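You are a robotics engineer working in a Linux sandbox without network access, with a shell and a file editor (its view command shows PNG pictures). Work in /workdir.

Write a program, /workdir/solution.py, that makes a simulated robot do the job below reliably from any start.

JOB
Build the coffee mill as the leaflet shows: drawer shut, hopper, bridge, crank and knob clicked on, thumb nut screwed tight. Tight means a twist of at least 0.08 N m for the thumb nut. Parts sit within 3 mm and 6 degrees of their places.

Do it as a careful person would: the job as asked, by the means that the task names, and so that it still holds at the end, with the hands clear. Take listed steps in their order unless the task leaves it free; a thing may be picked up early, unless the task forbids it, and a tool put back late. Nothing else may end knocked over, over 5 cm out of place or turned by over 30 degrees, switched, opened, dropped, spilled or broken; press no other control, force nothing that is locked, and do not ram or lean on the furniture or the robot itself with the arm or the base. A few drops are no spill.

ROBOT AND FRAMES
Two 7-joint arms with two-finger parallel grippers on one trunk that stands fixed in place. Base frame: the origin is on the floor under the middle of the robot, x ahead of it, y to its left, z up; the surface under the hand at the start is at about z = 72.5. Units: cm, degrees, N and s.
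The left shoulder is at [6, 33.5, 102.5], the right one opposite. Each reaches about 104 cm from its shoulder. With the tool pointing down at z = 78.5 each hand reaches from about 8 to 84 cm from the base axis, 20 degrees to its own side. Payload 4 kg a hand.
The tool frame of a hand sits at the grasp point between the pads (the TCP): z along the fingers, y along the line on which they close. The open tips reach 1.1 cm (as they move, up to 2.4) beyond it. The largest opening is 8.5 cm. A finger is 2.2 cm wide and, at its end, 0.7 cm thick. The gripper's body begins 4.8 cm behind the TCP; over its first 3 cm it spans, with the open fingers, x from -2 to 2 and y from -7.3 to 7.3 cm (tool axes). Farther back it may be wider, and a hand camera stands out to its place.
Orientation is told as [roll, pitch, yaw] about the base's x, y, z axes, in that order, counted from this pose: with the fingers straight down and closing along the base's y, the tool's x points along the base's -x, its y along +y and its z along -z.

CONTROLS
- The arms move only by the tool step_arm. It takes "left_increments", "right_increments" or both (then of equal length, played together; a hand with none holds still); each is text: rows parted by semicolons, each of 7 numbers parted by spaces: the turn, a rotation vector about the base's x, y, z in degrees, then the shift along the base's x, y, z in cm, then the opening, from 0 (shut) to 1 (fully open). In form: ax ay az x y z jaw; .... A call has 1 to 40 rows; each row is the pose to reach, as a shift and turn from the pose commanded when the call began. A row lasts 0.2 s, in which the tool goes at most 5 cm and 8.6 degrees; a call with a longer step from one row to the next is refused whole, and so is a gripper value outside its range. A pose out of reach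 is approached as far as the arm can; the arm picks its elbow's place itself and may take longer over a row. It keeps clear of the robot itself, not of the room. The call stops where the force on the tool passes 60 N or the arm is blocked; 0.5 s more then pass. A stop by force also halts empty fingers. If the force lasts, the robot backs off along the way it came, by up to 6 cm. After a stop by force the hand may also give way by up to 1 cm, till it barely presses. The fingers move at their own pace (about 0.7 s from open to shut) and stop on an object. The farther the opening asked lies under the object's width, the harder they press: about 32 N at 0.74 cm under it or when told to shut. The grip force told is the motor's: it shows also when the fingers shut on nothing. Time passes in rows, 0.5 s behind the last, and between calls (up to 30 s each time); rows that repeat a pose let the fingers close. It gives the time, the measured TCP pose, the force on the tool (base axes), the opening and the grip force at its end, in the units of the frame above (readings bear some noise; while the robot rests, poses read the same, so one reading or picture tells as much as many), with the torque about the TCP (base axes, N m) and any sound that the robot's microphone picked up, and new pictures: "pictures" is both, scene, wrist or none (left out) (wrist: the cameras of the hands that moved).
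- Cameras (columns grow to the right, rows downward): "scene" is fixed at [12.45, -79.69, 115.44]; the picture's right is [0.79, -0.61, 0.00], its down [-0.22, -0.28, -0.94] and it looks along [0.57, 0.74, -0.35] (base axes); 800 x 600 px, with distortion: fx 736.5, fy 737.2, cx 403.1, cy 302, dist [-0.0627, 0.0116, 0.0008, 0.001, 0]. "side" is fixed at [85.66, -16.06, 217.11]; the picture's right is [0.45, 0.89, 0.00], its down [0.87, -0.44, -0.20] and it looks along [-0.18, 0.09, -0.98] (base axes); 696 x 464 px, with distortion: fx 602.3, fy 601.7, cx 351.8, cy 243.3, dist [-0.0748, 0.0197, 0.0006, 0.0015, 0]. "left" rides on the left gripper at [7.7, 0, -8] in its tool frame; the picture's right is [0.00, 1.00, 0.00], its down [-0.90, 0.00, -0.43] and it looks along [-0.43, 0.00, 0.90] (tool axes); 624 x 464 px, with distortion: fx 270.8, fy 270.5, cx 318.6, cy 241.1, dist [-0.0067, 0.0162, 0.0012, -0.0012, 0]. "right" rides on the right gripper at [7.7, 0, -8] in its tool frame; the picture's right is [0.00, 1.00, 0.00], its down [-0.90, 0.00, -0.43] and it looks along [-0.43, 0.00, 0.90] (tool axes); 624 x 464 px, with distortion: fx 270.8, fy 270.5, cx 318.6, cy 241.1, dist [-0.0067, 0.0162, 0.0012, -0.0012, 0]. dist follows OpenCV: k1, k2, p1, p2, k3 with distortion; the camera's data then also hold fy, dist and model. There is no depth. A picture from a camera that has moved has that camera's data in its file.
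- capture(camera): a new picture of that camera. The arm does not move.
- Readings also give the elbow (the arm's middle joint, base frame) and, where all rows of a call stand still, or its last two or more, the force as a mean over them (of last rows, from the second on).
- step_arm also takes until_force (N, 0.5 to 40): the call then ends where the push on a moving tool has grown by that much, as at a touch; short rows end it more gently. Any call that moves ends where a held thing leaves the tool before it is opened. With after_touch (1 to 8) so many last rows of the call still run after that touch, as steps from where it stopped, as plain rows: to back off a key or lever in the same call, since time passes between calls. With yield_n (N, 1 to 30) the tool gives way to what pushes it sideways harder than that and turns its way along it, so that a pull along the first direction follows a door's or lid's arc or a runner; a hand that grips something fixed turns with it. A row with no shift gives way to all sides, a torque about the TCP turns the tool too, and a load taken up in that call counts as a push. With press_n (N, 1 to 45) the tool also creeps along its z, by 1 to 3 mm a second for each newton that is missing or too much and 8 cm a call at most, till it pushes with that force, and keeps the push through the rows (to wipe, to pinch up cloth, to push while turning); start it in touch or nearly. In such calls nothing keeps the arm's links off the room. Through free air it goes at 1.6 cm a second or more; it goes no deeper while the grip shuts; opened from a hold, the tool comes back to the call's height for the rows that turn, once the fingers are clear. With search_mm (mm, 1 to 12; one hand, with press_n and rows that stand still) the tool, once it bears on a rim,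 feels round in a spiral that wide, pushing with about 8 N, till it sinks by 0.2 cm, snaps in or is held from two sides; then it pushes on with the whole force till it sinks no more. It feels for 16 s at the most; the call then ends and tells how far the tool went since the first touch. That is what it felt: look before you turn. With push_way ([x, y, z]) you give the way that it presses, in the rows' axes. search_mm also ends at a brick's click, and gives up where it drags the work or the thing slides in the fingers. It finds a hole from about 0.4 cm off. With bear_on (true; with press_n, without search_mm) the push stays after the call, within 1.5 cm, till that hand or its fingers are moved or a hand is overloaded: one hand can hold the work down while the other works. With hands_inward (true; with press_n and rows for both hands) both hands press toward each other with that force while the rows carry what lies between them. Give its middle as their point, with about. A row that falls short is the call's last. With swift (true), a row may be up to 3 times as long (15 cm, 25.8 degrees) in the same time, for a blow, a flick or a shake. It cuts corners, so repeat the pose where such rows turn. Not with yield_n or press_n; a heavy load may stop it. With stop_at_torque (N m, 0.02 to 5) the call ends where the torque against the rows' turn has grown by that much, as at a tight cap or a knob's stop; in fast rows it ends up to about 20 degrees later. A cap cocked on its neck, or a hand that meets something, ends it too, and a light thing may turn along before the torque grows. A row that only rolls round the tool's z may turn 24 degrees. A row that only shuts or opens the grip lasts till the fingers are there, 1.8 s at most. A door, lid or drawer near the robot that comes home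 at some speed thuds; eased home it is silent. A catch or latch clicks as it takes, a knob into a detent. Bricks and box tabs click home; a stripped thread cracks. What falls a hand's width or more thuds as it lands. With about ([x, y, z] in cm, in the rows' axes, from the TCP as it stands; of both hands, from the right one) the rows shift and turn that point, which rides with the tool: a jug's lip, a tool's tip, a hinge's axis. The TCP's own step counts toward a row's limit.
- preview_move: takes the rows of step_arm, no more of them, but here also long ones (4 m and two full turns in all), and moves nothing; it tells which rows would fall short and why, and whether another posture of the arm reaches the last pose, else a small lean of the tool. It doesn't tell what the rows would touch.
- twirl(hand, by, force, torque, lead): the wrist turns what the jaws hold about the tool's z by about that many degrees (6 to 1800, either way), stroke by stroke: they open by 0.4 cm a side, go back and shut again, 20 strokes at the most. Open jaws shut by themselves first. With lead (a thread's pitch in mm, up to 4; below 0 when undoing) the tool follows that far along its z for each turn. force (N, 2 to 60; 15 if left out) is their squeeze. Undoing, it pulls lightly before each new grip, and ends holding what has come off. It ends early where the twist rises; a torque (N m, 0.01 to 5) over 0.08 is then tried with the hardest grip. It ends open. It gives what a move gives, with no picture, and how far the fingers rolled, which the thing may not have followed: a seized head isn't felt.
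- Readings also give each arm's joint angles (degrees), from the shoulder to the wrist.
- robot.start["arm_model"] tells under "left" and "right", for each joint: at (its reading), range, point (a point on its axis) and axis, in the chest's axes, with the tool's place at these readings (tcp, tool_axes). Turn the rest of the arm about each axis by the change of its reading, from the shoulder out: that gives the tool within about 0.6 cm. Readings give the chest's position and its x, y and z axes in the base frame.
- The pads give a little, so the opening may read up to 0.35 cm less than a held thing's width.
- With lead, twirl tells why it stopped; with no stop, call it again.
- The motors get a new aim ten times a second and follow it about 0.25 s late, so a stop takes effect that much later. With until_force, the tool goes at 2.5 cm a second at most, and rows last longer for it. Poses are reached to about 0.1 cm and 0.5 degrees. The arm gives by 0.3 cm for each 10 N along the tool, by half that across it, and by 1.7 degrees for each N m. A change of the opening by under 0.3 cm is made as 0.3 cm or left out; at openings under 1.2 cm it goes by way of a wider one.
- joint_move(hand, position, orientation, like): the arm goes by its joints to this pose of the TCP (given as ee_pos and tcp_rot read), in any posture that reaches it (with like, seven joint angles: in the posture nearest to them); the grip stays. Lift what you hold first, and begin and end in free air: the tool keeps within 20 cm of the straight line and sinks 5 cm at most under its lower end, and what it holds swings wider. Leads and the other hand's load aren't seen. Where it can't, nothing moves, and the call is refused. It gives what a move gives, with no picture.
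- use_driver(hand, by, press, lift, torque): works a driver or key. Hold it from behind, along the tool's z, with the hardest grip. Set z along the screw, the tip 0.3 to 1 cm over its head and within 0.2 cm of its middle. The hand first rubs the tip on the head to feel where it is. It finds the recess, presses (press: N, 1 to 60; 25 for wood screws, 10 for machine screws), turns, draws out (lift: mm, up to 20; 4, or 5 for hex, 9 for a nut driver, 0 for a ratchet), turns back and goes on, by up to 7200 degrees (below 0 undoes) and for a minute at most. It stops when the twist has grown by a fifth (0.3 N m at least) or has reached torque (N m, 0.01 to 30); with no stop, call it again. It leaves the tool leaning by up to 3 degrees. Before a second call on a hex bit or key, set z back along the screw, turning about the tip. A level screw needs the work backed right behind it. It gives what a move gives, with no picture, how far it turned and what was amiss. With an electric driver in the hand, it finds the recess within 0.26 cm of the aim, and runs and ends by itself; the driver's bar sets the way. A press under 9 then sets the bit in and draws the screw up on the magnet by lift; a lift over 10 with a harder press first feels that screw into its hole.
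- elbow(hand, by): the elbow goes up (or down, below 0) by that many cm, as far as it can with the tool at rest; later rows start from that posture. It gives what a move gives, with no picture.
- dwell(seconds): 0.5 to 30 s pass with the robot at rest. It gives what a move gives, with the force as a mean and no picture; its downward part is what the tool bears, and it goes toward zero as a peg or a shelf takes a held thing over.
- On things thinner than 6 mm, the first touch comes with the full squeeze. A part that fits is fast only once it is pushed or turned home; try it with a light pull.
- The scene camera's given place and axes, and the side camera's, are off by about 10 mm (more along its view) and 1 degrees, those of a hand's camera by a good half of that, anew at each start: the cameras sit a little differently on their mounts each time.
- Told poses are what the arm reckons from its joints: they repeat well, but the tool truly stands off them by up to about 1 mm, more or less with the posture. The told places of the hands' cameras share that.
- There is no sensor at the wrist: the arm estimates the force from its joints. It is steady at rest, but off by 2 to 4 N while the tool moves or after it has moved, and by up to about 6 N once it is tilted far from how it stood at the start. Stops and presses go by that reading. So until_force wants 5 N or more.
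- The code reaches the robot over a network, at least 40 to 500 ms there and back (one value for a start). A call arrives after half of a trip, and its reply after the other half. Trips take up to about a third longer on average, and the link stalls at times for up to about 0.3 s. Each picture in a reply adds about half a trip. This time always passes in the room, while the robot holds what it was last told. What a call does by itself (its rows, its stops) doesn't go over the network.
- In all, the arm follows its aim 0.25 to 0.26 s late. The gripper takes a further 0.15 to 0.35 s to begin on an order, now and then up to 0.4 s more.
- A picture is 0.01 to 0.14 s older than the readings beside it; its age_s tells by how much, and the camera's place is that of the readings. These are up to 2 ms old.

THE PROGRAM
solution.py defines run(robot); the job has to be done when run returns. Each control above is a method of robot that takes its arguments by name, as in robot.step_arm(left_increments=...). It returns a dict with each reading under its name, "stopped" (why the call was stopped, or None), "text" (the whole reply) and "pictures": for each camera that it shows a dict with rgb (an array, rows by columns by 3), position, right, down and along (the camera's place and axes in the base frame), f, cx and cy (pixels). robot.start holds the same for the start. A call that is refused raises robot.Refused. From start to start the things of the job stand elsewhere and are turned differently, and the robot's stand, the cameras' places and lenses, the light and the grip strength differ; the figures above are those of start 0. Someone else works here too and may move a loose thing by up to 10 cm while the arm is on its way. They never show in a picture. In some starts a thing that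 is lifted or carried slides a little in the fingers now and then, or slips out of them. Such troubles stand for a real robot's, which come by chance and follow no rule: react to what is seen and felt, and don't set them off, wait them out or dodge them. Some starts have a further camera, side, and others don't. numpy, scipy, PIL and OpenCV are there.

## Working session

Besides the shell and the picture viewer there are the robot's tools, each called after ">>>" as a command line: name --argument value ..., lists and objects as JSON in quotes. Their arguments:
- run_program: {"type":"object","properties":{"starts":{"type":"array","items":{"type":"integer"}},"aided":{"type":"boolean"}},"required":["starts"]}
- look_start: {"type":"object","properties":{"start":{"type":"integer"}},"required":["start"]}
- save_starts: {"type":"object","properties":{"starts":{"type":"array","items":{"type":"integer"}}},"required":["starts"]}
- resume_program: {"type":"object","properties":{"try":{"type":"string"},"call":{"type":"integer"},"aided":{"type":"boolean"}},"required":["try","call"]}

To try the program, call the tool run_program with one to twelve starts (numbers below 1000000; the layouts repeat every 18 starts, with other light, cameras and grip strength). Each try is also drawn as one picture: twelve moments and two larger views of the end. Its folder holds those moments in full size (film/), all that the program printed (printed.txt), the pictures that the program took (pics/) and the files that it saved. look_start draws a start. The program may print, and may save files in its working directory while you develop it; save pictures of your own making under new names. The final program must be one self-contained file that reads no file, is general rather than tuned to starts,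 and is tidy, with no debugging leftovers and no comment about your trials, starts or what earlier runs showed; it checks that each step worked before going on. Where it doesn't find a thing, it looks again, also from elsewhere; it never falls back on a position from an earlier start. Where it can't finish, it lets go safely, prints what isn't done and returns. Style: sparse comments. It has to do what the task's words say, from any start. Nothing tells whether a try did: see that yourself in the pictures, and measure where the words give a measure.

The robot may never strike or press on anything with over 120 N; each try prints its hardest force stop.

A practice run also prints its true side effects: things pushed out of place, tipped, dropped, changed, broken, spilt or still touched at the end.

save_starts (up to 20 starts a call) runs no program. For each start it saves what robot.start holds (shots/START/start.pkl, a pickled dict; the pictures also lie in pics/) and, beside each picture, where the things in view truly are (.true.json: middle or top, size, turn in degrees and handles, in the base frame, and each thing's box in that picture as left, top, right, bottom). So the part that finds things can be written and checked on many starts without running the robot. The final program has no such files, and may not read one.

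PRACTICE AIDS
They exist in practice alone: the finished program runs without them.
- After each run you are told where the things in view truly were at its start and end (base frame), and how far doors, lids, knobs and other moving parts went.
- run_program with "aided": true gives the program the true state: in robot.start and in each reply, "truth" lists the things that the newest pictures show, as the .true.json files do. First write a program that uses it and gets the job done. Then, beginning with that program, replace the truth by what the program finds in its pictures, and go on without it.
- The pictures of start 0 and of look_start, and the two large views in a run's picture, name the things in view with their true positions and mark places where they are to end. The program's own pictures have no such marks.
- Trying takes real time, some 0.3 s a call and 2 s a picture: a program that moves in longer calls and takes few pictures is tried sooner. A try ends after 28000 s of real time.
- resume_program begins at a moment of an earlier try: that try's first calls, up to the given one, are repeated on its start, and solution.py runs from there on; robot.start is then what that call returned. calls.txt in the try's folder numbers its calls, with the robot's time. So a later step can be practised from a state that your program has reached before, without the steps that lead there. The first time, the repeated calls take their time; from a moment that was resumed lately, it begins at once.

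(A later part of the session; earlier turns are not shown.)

View /workdir/v/m.png

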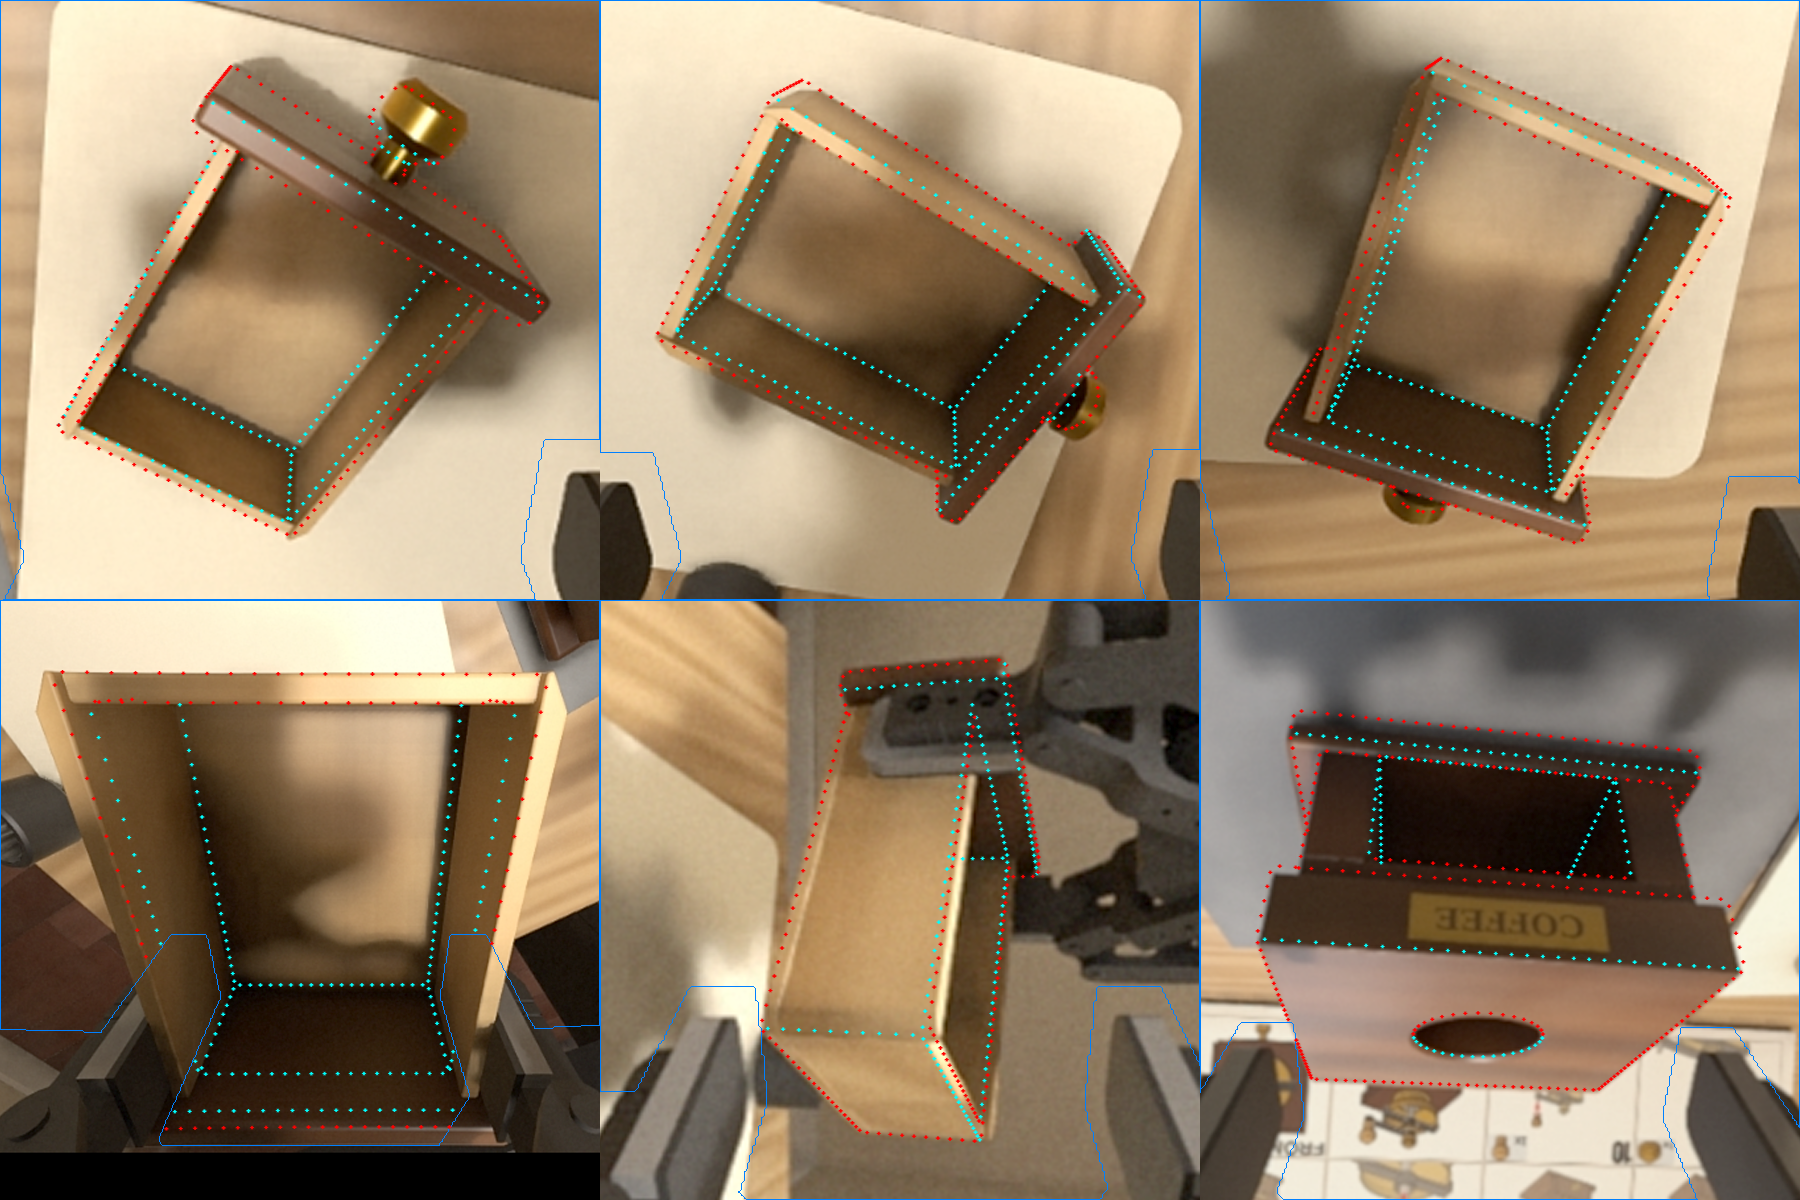

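```bash
cd /workdir; ls; wc -l *.py; cat vis.py
```

```text
__pycache__
dev.py
hand.py
lib.py
mech.py
mont.py
pics
runs
shapes.py
shots
solution.py
start0
state.pkl
t1.py
t2.py
t3.py
t4.py
t5.py
truth.py
v
vis.py
   51 dev.py
   63 hand.py
   44 lib.py
   57 mech.py
   18 mont.py
   20 shapes.py
   22 solution.py
   12 t1.py
   30 t2.py
   18 t3.py
   22 t4.py
   10 t5.py
   15 truth.py
  294 vis.py
  676 total
import cv2
import numpy as np
from scipy.spatial.transform import Rotation

TABLE = 72.5
UP = np.array([0.0, 0.0, 1.0])
TOOL_DOWN = np.diag([-1.0, 1.0, -1.0])


def turn(vector):
    return Rotation.from_rotvec(np.radians(np.asarray(vector, float))).as_matrix()


def turn_of(matrix):
    return np.degrees(Rotation.from_matrix(matrix).as_rotvec())


def unit(v):
    return np.asarray(v, float) / max(np.linalg.norm(v), 1e-9)


def wrap(angle, period=360.0):
    return (angle + period / 2) % period - period / 2


class Pose:
    def __init__(self, p=(0, 0, 0), R=None):
        self.p = np.array(p, float)
        self.R = np.eye(3) if R is None else np.array(R, float)

    def __matmul__(self, other):
        if isinstance(other, Pose):
            return Pose(self.p + self.R @ other.p, self.R @ other.R)
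        return np.asarray(other, float) @ self.R.T + self.p

    def inv(self):
        return Pose(-self.R.T @ self.p, self.R.T)

    def moved(self, shift):
        return Pose(self.p + shift, self.R)

    def nudged(self, d):
        return Pose(self.p + d[:3], turn(d[3:6]) @ self.R)

    @property
    def yaw(self):
        return np.degrees(np.arctan2(self.R[1, 0] - self.R[0, 1], self.R[0, 0] + self.R[1, 1]))

    @property
    def tilt(self):
        return np.degrees(np.arccos(np.clip(self.R[2, 2], -1, 1)))


def flat(x, y, z, yaw=0.0):
    return Pose((x, y, z), turn((0, 0, yaw)))


# ---------------------------------------------------------------- shapes

class Block:
    def __init__(self, x, y, z, cut=False):
        self.low, self.high = np.array([x, y, z], float).T
        self.cut = cut

    def depth(self, points):
        return np.minimum(points - self.low, self.high - points).min(-1)

    def edges(self, step):
        axes = np.eye(3)
        for k in range(3):
            i, j = (k + 1) % 3, (k + 2) % 3
            count = max(1, round((self.high[k] - self.low[k]) / step))
            for a in (-1, 1):
                for b in (-1, 1):
                    p = np.zeros((count, 3))
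                    p[:, k] = self.low[k] + (np.arange(count) + 0.5) / count * (self.high[k] - self.low[k])
                    p[:, i] = (self.high if a > 0 else self.low)[i]
                    p[:, j] = (self.high if b > 0 else self.low)[j]
                    yield p, axes[k], a * axes[i], b * axes[j], True


class Lathe:
    """A profile of (radius, height) corners, anticlockwise, turned about its z."""
    CELL = 0.02

    def __init__(self, profile, pose=None, cut=False):
        self.profile = np.array(profile, float)
        self.pose = pose or Pose()
        self.cut = cut
        self.low = self.profile[:, 1].min() - 0.3
        cells = (self.profile - (0, self.low)) / self.CELL
        inner = np.zeros((int(cells[:, 1].max()) + 16, int(cells[:, 0].max()) + 16), np.uint8)
        cv2.fillPoly(inner, [np.round(cells).astype(np.int32)], 1)
        self.field = self.CELL * (cv2.distanceTransform(inner, cv2.DIST_L2, 3) - cv2.distanceTransform(1 - inner, cv2.DIST_L2, 3))

    def depth(self, points):
        q = self.pose.inv() @ points
        rows = np.clip(((q[..., 2] - self.low) / self.CELL + 0.5).astype(int), 0, self.field.shape[0] - 1)
        cols = np.minimum((np.hypot(q[..., 0], q[..., 1]) / self.CELL + 0.5).astype(int), self.field.shape[1] - 1)
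        return self.field[rows, cols]

    def edges(self, step):
        def ring(angle, r, z):
            return np.stack(np.broadcast_arrays(r * np.cos(angle), r * np.sin(angle), z), -1) @ self.pose.R.T

        runs = np.roll(self.profile, -1, 0) - self.profile
        normals = runs[:, ::-1] * (1, -1) / np.linalg.norm(runs, axis=1)[:, None]
        for k, (r, z) in enumerate(self.profile):
            if r > 0:
                count = max(12, round(2 * np.pi * r / step))
                a = np.arange(count) * 2 * np.pi / count
                yield (self.pose.p + ring(a, r, z), ring(a + np.pi / 2, 1, 0), ring(a, *normals[k - 1]), ring(a, *normals[k]),
                       normals[k - 1] @ normals[k] < 0.7)
            length = np.linalg.norm(runs[k])
            if normals[k, 0] > 0.05 and length > 0.15 and not self.cut:
                count, half = max(1, round(length / step)), np.pi / 48
                a = np.repeat(np.arange(48) * 2 * half, count)
                along = self.profile[k] + np.tile((np.arange(count) + 0.5) / count, 48)[:, None] * runs[k]
                yield (self.pose.p + ring(a, *along.T), ring(a, *runs[k] / length), ring(a - half, *normals[k]),
                       ring(a + half, *normals[k]), False)


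class Shape:
    def __init__(self, *solids, step=0.25):
        self.solids = solids
        columns = []
        for n, solid in enumerate(solids):
            for m, (p, tangent, a, b, sharp) in enumerate(solid.edges(step)):
                if solid.cut:
                    a, b = (np.where(self.depth(p + 0.15 * (u - v))[:, None] > 0, -u, u) for u, v in ((a, b), (b, a)))
                columns.append([np.broadcast_to(v, p.shape) for v in (p, tangent, a, b)]
                               + [np.full(len(p), sharp), np.full(len(p), 100 * n + m)])
        columns = [np.concatenate(c) for c in zip(*columns)]
        surface = np.abs(self.depth(columns[0])) < 0.035
        self.points, self.tangents, self.side_a, self.side_b, self.sharp, self.ids = (c[surface] for c in columns)
        self.low, self.high = self.points.min(0), self.points.max(0)
        self.ray = np.arange(0.1, np.linalg.norm(self.high - self.low), min(0.25, step * 0.6))

    def depth(self, points):
        depth = np.max([s.depth(points) for s in self.solids if not s.cut], 0)
        for s in self.solids:
            if s.cut:
                depth = np.minimum(depth, -s.depth(points))
        return depth

    def seen_from(self, eye):
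        """Indices of the edge points that show from there, and which of them are outlines."""
        rays = eye - self.points
        rays /= np.linalg.norm(rays, axis=1)[:, None]
        a, b = (rays * self.side_a).sum(1) > 0, (rays * self.side_b).sum(1) > 0
        index = np.flatnonzero((a != b) | (a & self.sharp))
        hidden = self.depth(self.points[index, None] + rays[index, None] * self.ray[:, None]).max(1) > 0.04
        index = index[~hidden]
        return index, (a != b)[index]


# ---------------------------------------------------------------- pictures

CAMERA = Pose((7.7, 0.0, -8.02), turn((0, -25.5, 0)) @ turn((0, 0, 90)))


def tip_reach(gap):
    return np.sqrt(5.7 ** 2 - (gap / 2 - 0.6) ** 2) - 3.28


def sample(image, pixels):
    flat_list = pixels.reshape(-1, 2).astype(np.float32)
    count = len(flat_list)
    grid = np.resize(flat_list, (count // 512 + 1, 512, 2))
    values = cv2.remap(image, grid, None, cv2.INTER_LINEAR)
    return values.reshape(-1, *image.shape[2:])[:count].reshape(*pixels.shape[:-1], *image.shape[2:])


class View:
    """A hand camera's picture. mount is that camera's correction, shared by all its pictures."""

    def __init__(self, picture, mount, gap):
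        self.rgb = np.asarray(picture["rgb"])[:, :, :3]
        axes = Rotation.from_matrix(np.array([picture[k] for k in ("right", "down", "along")]).T).as_matrix()
        self.told = Pose(picture["position"], axes)
        self.tool = self.told @ CAMERA.inv()
        self.mount = mount
        self.focal = np.array([picture["f"], picture.get("fy", picture["f"])])
        self.centre = np.array([picture["cx"], picture["cy"]])
        self.dist = picture.get("dist", np.zeros(5))
        self.smooth = cv2.GaussianBlur(self.rgb.astype(np.float32), (0, 0), 0.7)
        self.slope_x = cv2.Sobel(self.smooth, -1, 1, 0, scale=1 / 8)
        self.slope_y = cv2.Sobel(self.smooth, -1, 0, 1, scale=1 / 8)
        self.gap = gap
        self.mask_hand()

    def mask_hand(self):
        self.clear = np.zeros(self.rgb.shape[:2], np.float32)
        self.clear[3:-3, 3:-3] = 1
        half, tip = self.gap / 2, tip_reach(self.gap)
        pad = [(x, y, z) for x in (-1.15, 1.15) for y in (half - 0.05, half + 0.8) for z in (tip + 0.05, tip - 3.9)]
        link = [(x, y, z) for x in (-2.0, 2.0) for y, z in ((half, tip - 3.8), (half + 3.2, tip - 3.6), (7.5, -6), (0, -6))]
        body = [(x, y, z) for x in (-3.9, 3.9) for y in (0, 3.9) for z in (-6.0, -7.0)]
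        for corners in (pad, link, body):
            for side in (1, -1):
                outline = self.project(self.tool @ (np.array(corners) * (1, side, 1)))
                cv2.fillConvexPoly(self.clear, cv2.convexHull(np.round(outline).astype(np.int32)), 0)
        self.clear = cv2.erode(self.clear, np.ones((5, 5)))

    def pose(self, extra=0.0):
        d = self.mount + extra
        return self.told @ Pose(d[:3], turn(d[3:]))

    def project(self, points, extra=0.0):
        q = self.pose(extra).inv() @ points
        depth = np.maximum(q[..., 2], 0.3)
        x, y = np.clip(q[..., 0] / depth, -3, 3), np.clip(q[..., 1] / depth, -3, 3)
        k1, k2, p1, p2, k3 = self.dist
        r2 = np.minimum(x * x + y * y, 2.5)
        gain = 1 + r2 * (k1 + r2 * (k2 + r2 * k3))
        bent = (x * gain + 2 * p1 * x * y + p2 * (r2 + 2 * x * x), y * gain + 2 * p2 * x * y + p1 * (r2 + 2 * y * y))
        return np.stack(bent, -1) * self.focal + self.centre

    def outline(self, shape, pose):
        """The shape's visible edge points: indices, outline flags, pixels and normals in the picture."""
        index, outer = shape.seen_from(pose.inv() @ self.pose().p)
        pixels = self.project(pose @ shape.points[index])
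        along = self.project(pose @ (shape.points[index] + 0.05 * shape.tangents[index])) - pixels
        normals = along[:, ::-1] * (1, -1) / (np.linalg.norm(along, axis=1)[:, None] + 1e-9)
        keep = sample(self.clear, pixels) > 0.99
        return index[keep], outer[keep], pixels[keep], normals[keep]

    def contrast(self, pixels, normals):
        """Strength of an edge that runs across the normals, relative to the brightness there."""
        gx, gy = sample(self.slope_x, pixels), sample(self.slope_y, pixels)
        across = np.linalg.norm(gx * normals[..., :1] + gy * normals[..., 1:], axis=-1)
        along = np.linalg.norm(gx * normals[..., 1:] - gy * normals[..., :1], axis=-1)
        return across, across ** 2 / (across ** 2 + along ** 2 + 1e-3)

    def find_edges(self, pixels, normals, reach):
        """Offset of the likeliest edge along each normal, and how clear it is (0 to 1)."""
        offsets = np.arange(-np.ceil(reach) - 1, np.ceil(reach) + 1.01, 0.5)
        spots = pixels[:, None] + normals[:, None] * offsets[:, None]
        strength, straight = self.contrast(spots, normals[:, None])
        peak = np.zeros(strength.shape, bool)
        peak[:, 1:-1] = (strength[:, 1:-1] >= strength[:, :-2]) & (strength[:, 1:-1] > strength[:, 2:])
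        clear = strength ** 2 / (strength ** 2 + 25) * straight ** 3 * peak * sample(self.clear, spots)
        best = np.clip((clear * strength ** 0.3 * np.exp(-(offsets / reach) ** 2)).argmax(1), 2, len(offsets) - 3)
        rows = np.arange(len(best))
        a, b, c = (strength[rows, best + k] for k in (-2, 0, 2))
        shift = np.clip((a - c) / (2 * np.minimum(a - 2 * b + c, -1e-3)), -0.5, 0.5)
        return offsets[best] + shift, clear[rows, best]


FREE = (3.0, 3.0, 3.0, 30.0, 30.0, 30.0)
LEVEL = (3.0, 3.0, 0.1, 0.02, 0.02, 30.0)
MOUNT_SPREAD = np.array([0.5, 0.5, 0.5, 0.7, 0.7, 0.7])


def fit(shape, pose, views, spread=FREE, reaches=(8, 5, 3, 2, 2), calibrate=False):
    """Moves the shape's edges onto those in the pictures; spread (cm, degrees) says how far it may stray."""
    size = 12 if calibrate else 6
    prior = 1 / np.concatenate([spread, MOUNT_SPREAD])[:size] ** 2
    steps = np.eye(12) * np.tile([0.01] * 3 + [0.1] * 3, 2)
    start = pose
    for reach in reaches:
        rows = []
        for view in views:
            index, outer, pixels, normals = view.outline(shape, pose)
            if len(index):
                offset, clear = view.find_edges(pixels, normals, reach)
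                slopes = [((view.project(pose.nudged(d) @ shape.points[index], d[6:]) - pixels) * normals).sum(1) / d.sum()
                          for d in steps[:size]]
                rows.append((np.array(slopes).T, offset, clear * np.where(outer, 1.0, 0.5)))
        if not rows:
            break
        slopes, offset, clear = (np.concatenate(c) for c in zip(*rows))
        strayed = np.concatenate([pose.p - start.p, turn_of(pose.R @ start.R.T), views[0].mount])[:size]
        change = np.zeros(size)
        for width in (reach, reach * 0.6, reach * 0.4, reach * 0.3):
            weight = clear / (1 + ((offset - slopes @ change) / width) ** 2) ** 2 / (0.5 * reach) ** 2
            change = np.linalg.solve((slopes.T * weight) @ slopes + np.diag(prior), slopes.T @ (weight * offset) - prior * strayed)
        pose = pose.nudged(change)
        if calibrate:
            views[0].mount += change[6:]
    return pose


def match(shape, pose, views, slack=1.0):
    """The share of the shape's outline that the pictures bear out."""
    hits = total = 0.0
    for view in views:
        index, outer, pixels, normals = view.outline(shape, pose)
        if len(index):
            offset, clear = view.find_edges(pixels, normals, 2 * slack)
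            weight = np.where(outer, 1.0, 0.4)
            hits += (weight * clear * np.exp(-(offset / slack) ** 2 / 2)).sum()
            total += weight.sum()
    return hits / (total + 5)
```

```bash
cd /workdir; cat hand.py; cat shapes.py; cat mech.py; cat dev.py; cat solution.py; cat mont.py
```

```text
from vis import *

OPEN = 8.5


def tool_pose(p, yaw, lean=(0, 0, 0)):
    return Pose(p, turn(lean) @ turn((0, 0, yaw)) @ TOOL_DOWN)


class Hand:
    def __init__(self, robot, name):
        self.robot, self.name = robot, name
        self.side = 1 if name == "left" else -1
        self.mount = np.zeros(6)
        self.offset = np.zeros(3)
        self.read(robot.start)
        self.aim, self.jaw = self.at, self.gap

    def read(self, reply):
        rot = Rotation.from_euler("xyz", reply[self.name + "_tcp_rot"], degrees=True).as_matrix()
        self.at = Pose(np.array(reply[self.name + "_ee_pos"]) + self.offset, rot @ TOOL_DOWN)
        self.gap = reply[self.name + "_finger_gap"]
        self.force = np.array(reply[self.name + "_wrist_force"])
        self.joints = np.array(reply[self.name + "_joint angles"])
        self.reply = reply
        return reply

    def play(self, poses, jaw=None, **options):
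        self.jaw = self.jaw if jaw is None else jaw
        opening = np.clip(self.jaw / OPEN, 0, 1)
        rows = "; ".join(" ".join(f"{v:.3f}" for v in (*turn_of(p.R @ self.aim.R.T), *(p.p - self.aim.p), opening)) for p in poses)
        reply = self.read(self.robot.step_arm(**{self.name + "_increments": rows}, **options))
        self.aim = poses[-1]
        if reply["stopped"] or "press_n" in options or "yield_n" in options or np.linalg.norm(self.at.p - self.aim.p) > 0.8:
            self.aim = self.at
        return reply

    def go(self, *targets, jaw=None, speed=4.0, hold=0, **options):
        poses, last = [], self.aim
        for target in targets:
            shift, spin = target.p - last.p, turn_of(target.R @ last.R.T)
            count = int(np.ceil(max(np.linalg.norm(shift) / speed, np.linalg.norm(spin) / min(8, 4 * speed), 1)))
            poses += [last.nudged(np.concatenate([shift, spin]) * k / count) for k in range(1, count + 1)]
            last = target
        poses += [last] * hold
        for k in range(0, len(poses), 40):
            reply = self.play(poses[k:k + 40], jaw, **options)
            if reply["stopped"]:
                break
        return reply

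    def grip(self, gap):
        return self.play([self.aim], gap)

    def look(self):
        view = View(self.robot.capture(camera=self.name)["pictures"][self.name], self.mount, self.gap)
        self.offset += 0.3 * (view.tool.p - self.at.p)
        self.aim = self.at = view.tool
        return view

    def facing(self, point, R, distance):
        """The tool pose with these axes from which the camera sees the point in its middle."""
        return Pose(np.asarray(point) - R @ (CAMERA @ (0, 0, distance)), R)
from vis import *
def tube(inner, outer, low, high, x=0.0, cut=False):
    return Lathe([(inner, low), (outer, low), (outer, high), (inner, high)], Pose((x, 0, 0)), cut)

CASE = Shape(Block((-6.2, 6.2), (-6.2, 6.2), (6.05, 8.2)), Block((-5.7, 5.7), (-5.4, 5.7), (1.0, 6.1)),
             Block((-6.55, 6.55), (-6.0, 6.55), (0.0, 1.0)), Block((-3.85, 3.85), (-5.4, 4.5), (1.0, 5.0), cut=True),
             tube(0, 2.2, 6.2, 8.2, cut=True), step=0.4)
DRAWER = Shape(Block((-3.7, 3.7), (-0.05, 9.4), (0.0, 3.5)), Block((-3.3, 3.3), (0.0, 9.0), (0.4, 3.5), cut=True),
               Block((-4.4, 4.4), (-0.7, 0.0), (0.0, 4.4)),
               Lathe([(0, 0.6), (0.45, 0.6), (0.45, 1.4), (1.0, 1.8), (1.0, 2.5), (0.7, 2.8), (0, 2.8)], Pose((0, 0, 2.0), turn((90, 0, 0)))), step=0.35)
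RING = Shape(Lathe([(1.3, 0), (2.12, 0), (2.12, 3.0), (1.75, 3.0)]), step=0.2)
SPINDLE = Shape(Lathe([(0, 0), (0.35, 0), (0.35, 0.8), (1.3, 0.8), (1.3, 1.3), (0.58, 3.3), (0.5, 3.3), (0.5, 8.8), (0.39, 8.8), (0.39, 10.0), (0.3, 10.0), (0.3, 10.9), (0.18, 11.1), (0, 11.1)]), step=0.2)
HOPPER = Shape(Lathe([(2.2, 0), (3.1, 0), (3.1, 0.3), (2.6, 0.4), (2.6, 1.0), (3.5, 1.8), (4.2, 2.9), (4.5, 4.0), (4.3, 4.0), (4.0, 2.9), (3.3, 1.9), (2.2, 1.0)]), step=0.3)
BRIDGE = Shape(Block((-5, 5), (-0.68, 0.68), (0.7, 1.4)), tube(0, 1.08, 0.4, 2.1), tube(0, 0.63, 0.4, 2.1, cut=True),
               Block((-5, -4.6), (-0.68, 0.68), (0, 0.8)), Block((4.6, 5), (-0.68, 0.68), (0, 0.8)), step=0.2)
COLLAR = Shape(tube(0.6, 1.53, 0, 0.8), step=0.15)
CRANK = Shape(tube(0.48, 1.0, 0, 1.1), Block((0.7, 7.5), (-0.55, 0.55), (0.3, 0.9)), tube(0, 0.78, 0, 1.0, 8.0), tube(0, 0.3, 0.9, 2.2, 8.0), step=0.2)
NUT = Shape(Lathe([(0, 0), (1.22, 0), (1.22, 1.1), (0.9, 1.1), (0.8, 1.45), (0.5, 1.7), (0, 1.8)]), step=0.15)
KNOB = Shape(Lathe([(0.35, 0), (0.88, 0), (0.88, 1.4), (1.25, 1.75), (1.42, 2.3), (1.3, 2.85), (0.95, 3.3), (0.45, 3.5), (0, 3.5), (0, 1.3), (0.35, 1.3)]), step=0.15)
NAMES={'case':('coffee mill case',CASE),'drawer':('grounds drawer',DRAWER),'ring':('burr ring',RING),'spindle':('burr spindle',SPINDLE),'hopper':('bean hopper',HOPPER),'bridge':('bearing bridge',BRIDGE),'collar':('notched collar',COLLAR),'crank':('mill crank',CRANK),'nut':('thumb nut',NUT),'knob':('crank knob',KNOB)}
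import sys; sys.path.insert(0,'/workdir')
from hand import *
from shapes import *
import pickle,json,os
np.set_printoptions(precision=2,suppress=True,linewidth=200)
def extra(r):
    std=('t:','left_','right_','chest','left joints','right joints')
    return ' | '.join(l for l in r['text'].split('\n') if not l.startswith(std))
def say(tag,h):
    r=h.reply; print(f"{tag}: t={r['t']} at={h.at.p} aim={h.aim.p} gap={h.gap} grip={r[h.name+'_grip_force']} F={h.force} T={r[h.name+'_ft_torque']} stop={r['stopped']} {extra(r)}")
def shot(h,name):
    r=h.robot.capture(camera=h.name); P=dict(r['pictures'][h.name]); P['gap']=h.gap; P['mount']=h.mount.copy(); P['truth']=r.get('truth')
    pickle.dump(P,open(name+'.pkl','wb')); cv2.imwrite(name+'.png',P['rgb'][:,:,::-1])
    v=View(P,h.mount,h.gap); v.truth={t['name']:t for t in r.get('truth') or []}
    return v
def look(h,name):
    v=shot(h,name); h.offset+=0.3*(v.tool.p-h.at.p); h.aim=h.at=v.tool; return v
def truth(robot,cam='side'):
    return {t['name']:t for t in robot.capture(camera=cam)['truth']}
def tp(T,n):
    t=T.get(NAMES[n][0]); 
    if t: print('  truth',n,t['centre'],'yaw',t['yaw'],'tilt',t['tilt'],t['foot_top_z'])
def calibrate(h,case):
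    V=[]
    top=case@(0,0,8.2)
    for k,(yaw,pitch,d) in enumerate([(0,-20,20),(0,0,16),(90,0,24),(90,22,18),(180,0,16)]):
        R=turn((0,0,h.side*yaw))@turn((0,pitch,0))@TOOL_DOWN
        h.go(h.facing(top,R,d),hold=1); V.append(look(h,f'cal_{h.name[0]}{k}'))
    p=fit(CASE,case,V,(3,3,1,.01,.01,10),(20,14,10,6,4,3,2,2),True)
    print('calib',h.name,h.mount,p.p,p.yaw,match(CASE,p,V)); return p
def from_truth(n,t,V):
    S=NAMES[n][1]; mid=(S.low+S.high)/2
    best=None
    for a in (range(0,360,30) if t['tilt']>0 else [0]):
        R=turn(t['tilt']*np.array([np.cos(np.radians(a)),np.sin(np.radians(a)),0]))@turn((0,0,t['yaw']))
        p=Pose(np.array(t['centre'])-R@mid,R)
        p=fit(S,p,V,(1,1,.1,2,2,2) if t['tilt'] else (1,1,.1,.02,.02,2),(8,6,4,3,2,2))
        s=match(S,p,V)
        if best is None or s>best[0]: best=(s,p)
    print('  fit',n,'%.2f'%best[0],best[1].p,'tilt %.1f yaw %.1f'%(best[1].tilt,best[1].yaw))
    return best[1]
def save(**k): pickle.dump(k,open('/workdir/state.pkl','wb'))
def state(): return pickle.load(open('/workdir/state.pkl','rb'))
def resume(robot):
    L=Hand(robot,'left'); R=Hand(robot,'right'); S=state()
    L.mount[:]=S['ml']; R.mount[:]=S['mr']; L.offset[:]=S['ol']; R.offset[:]=S['orr']
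    for h in (L,R): h.read(robot.start); h.aim=h.at
    return L,R,S
def watch(h,point,name,d=20,az=0,down=10):
    # the other hand looks at a point from its own side
    Rm=turn((0,0,az))@turn((-h.side*(90-down),0,0))@turn((0,25.5,0))@TOOL_DOWN
    h.go(h.facing(point,Rm,d),hold=1); return look(h,name)
def survey(h,n,c,d=16,yaws=(0,90)):
    V=[]
    for k,y in enumerate(yaws):
        h.go(h.facing(c,turn((0,0,h.side*y))@TOOL_DOWN,d),hold=1); V.append(look(h,f'{n}_{k}'))
    return V
import pickle,glob,cv2,numpy as np
from vis import *
from mont import mont
np.set_printoptions(precision=3,suppress=True,linewidth=200)
def load(f,mount,gap=None):
    P=pickle.load(open(f,'rb')); v=View(P,mount,gap if gap is not None else P.get('gap',8.5)); v.name=f; return v
def draw(v,items,half=None,out=450,centre=None,mask=True):
    shape,pose=items[0]
    px=v.project(pose@shape.points); c=(px.min(0)+px.max(0))/2 if centre is None else v.project(np.array(centre))
    h=half or max(px.max(0)-px.min(0))*0.6+4
    s=out/(2*h)
    M=np.array([[s,0,out/2-s*c[0]],[0,s,out/2-s*c[1]]])
    im=cv2.warpAffine(np.ascontiguousarray(v.rgb[:,:,::-1]),M,(out,out),flags=cv2.INTER_CUBIC)
    im=(255*(im/255.)**0.75).astype(np.uint8)
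    if mask:
        m=cv2.warpAffine(v.clear,M,(out,out))>0.5
        cs,_=cv2.findContours(m.astype(np.uint8),cv2.RETR_LIST,cv2.CHAIN_APPROX_NONE); cv2.drawContours(im,cs,-1,(255,128,0),1)
    for shape,pose in items:
        idx,outer,px,n=v.outline(shape,pose)
        for q,o in zip(px*s+M[:,2],outer):
            cv2.circle(im,(int(q[0]*16),int(q[1]*16)),20,(0,0,255) if o else (255,255,0),-1,cv2.LINE_AA,4)
    return im
def resid(shape,pose,views,reach=3):
    D={}
    for v in views:
        idx,outer,px,n=v.outline(shape,pose)
        if not len(idx): continue
        off,cl=v.find_edges(px,n,reach)
        J=[((v.project(pose@(shape.points[idx]+0.01*s[idx]))-px)*n).sum(1)/0.01 for s in (shape.side_a,shape.side_b)]
        for k,i in enumerate(idx): D.setdefault(shape.ids[i],[]).append((J[0][k],J[1][k],off[k],cl[k],i))
    for i in sorted(D):
        a=np.array(D[i])
        if len(a)<8: continue
        j=int(a[0,4]); sa,sb=shape.side_a[j],shape.side_b[j]
        w=a[:,3].copy(); x=np.zeros(2); J=a[:,:2]
        for it in range(8):
            w=a[:,3]/(1+((a[:,2]-J@x)/(1.5 if it<3 else 0.6))**2)**2
            x=np.linalg.solve((J.T*w)@J+np.eye(2)*100,J.T@(w*a[:,2]))
        print(i,len(a),'clear %.2f'%a[:,3].mean(),'pt',shape.points[j].round(2),'move',(x[0]*sa+x[1]*sb).round(3),'rms %.2f'%np.sqrt((w*(a[:,2]-J@x)**2).sum()/w.sum()))
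def ortho(v,pose,half,res=50):
    g=np.arange(-half*res,half*res)/res
    X,Y=np.meshgrid(g,-g); P=pose@np.stack([X,Y,0*X],-1)
    px=v.project(P).astype(np.float32)
    im=cv2.remap(np.ascontiguousarray(v.rgb[:,:,::-1]),px,None,cv2.INTER_CUBIC)
    im=(255*(im/255.)**0.7).astype(np.uint8)
    o=im.copy()
    for k in range(-int(half),int(half)+1):
        a=int(half*res+k*res); cv2.line(o,(a,0),(a,len(g)),(255,255,0) if k else (0,0,255),1); cv2.line(o,(0,a),(len(g),a),(255,255,0) if k else (0,0,255),1)
    return cv2.addWeighted(im,0.7,o,0.3,0)
def ld(f):
    P=pickle.load(open(f,'rb')); v=View(P,P['mount'],P['gap']); v.name=f; v.truth={t['name']:t for t in P.get('truth') or []}; return v
import sys; sys.path.insert(0,'/workdir')
from mech import *
def run(robot):
    L,R,S=resume(robot); T=S['T']
    R.go(tool_pose((50,-35,105),-60))
    V=survey(L,'case',(58,-4,80.7),17,(0,90)); case=fit(CASE,flat(58,-4,72.5,-90),V,LEVEL); print(case.p,case.yaw)
    V=survey(L,'drawer',T['grounds drawer']['centre'],19,(0,90,170))
    d=from_truth('drawer',T['grounds drawer'],V)
    L.go(tool_pose((48,12,100),0),hold=1); vl=look(L,'tool0')
    watch(R,(45,12,106),'hand0',26)
    L.go(tool_pose((48,12,100),90),hold=1); vl=look(L,'tool1'); shot(R,'hand1')
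    L.grip(0); shot(R,'hand2')
    L.grip(8.5)
    inh=Pose((0,1.6,2.7),turn((0,0,270))@TOOL_DOWN)
    g=d@inh
    L.go(g.moved((0,0,8))); L.go(g,speed=1.5,until_force=8); say('down',L)
    L.grip(0); say('grip',L); v=look(L,'hold0')
    L.go(L.aim.moved((0,0,10)),speed=2,hold=1); say('lift',L); v=look(L,'hold1')
    p=fit(DRAWER,v.tool@inh.inv(),[v],(.3,.3,.3,2,2,2)); print('inhand',(p.inv()@v.tool).p,turn_of((p.inv()@v.tool).R@inh.R.T),match(DRAWER,p,[v]))
    watch(R,p@(0,4,2),'dside',20,down=15)
    R.go(tool_pose((50,-35,105),-60))
    S.update(case=case,inh=inh); save(**S)
import sys,cv2,numpy as np
def mont(files,out,cols=3,scale=1.0,crop=None,label=True):
    ims=[]
    for f in files:
        im=cv2.imread(f) if isinstance(f,str) else f
        if crop: im=im[crop[1]:crop[3],crop[0]:crop[2]]
        im=cv2.resize(im,None,fx=scale,fy=scale,interpolation=cv2.INTER_CUBIC if scale>1 else cv2.INTER_AREA)
        if label and isinstance(f,str): cv2.putText(im,f.split('/')[-1][:-4],(3,14),0,.45,(0,255,255),1)
        ims.append(im)
    h=max(i.shape[0] for i in ims); w=max(i.shape[1] for i in ims)
    cols=min(cols,len(ims))
    M=np.zeros((h*((len(ims)+cols-1)//cols),w*cols,3),np.uint8)
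    for k,i in enumerate(ims): M[k//cols*h:k//cols*h+i.shape[0],k%cols*w:k%cols*w+i.shape[1]]=i
    cv2.imwrite(out,M)
if __name__=='__main__':
    import argparse
    a=argparse.ArgumentParser(); a.add_argument('f',nargs='+'); a.add_argument('-o',default='v/m.png'); a.add_argument('-c',type=int,default=3); a.add_argument('-s',type=float,default=1); a.add_argument('-r',type=lambda s:[int(x) for x in s.split(',')])
    a=a.parse_args(); mont(a.f,a.o,a.c,a.s,a.r)
```

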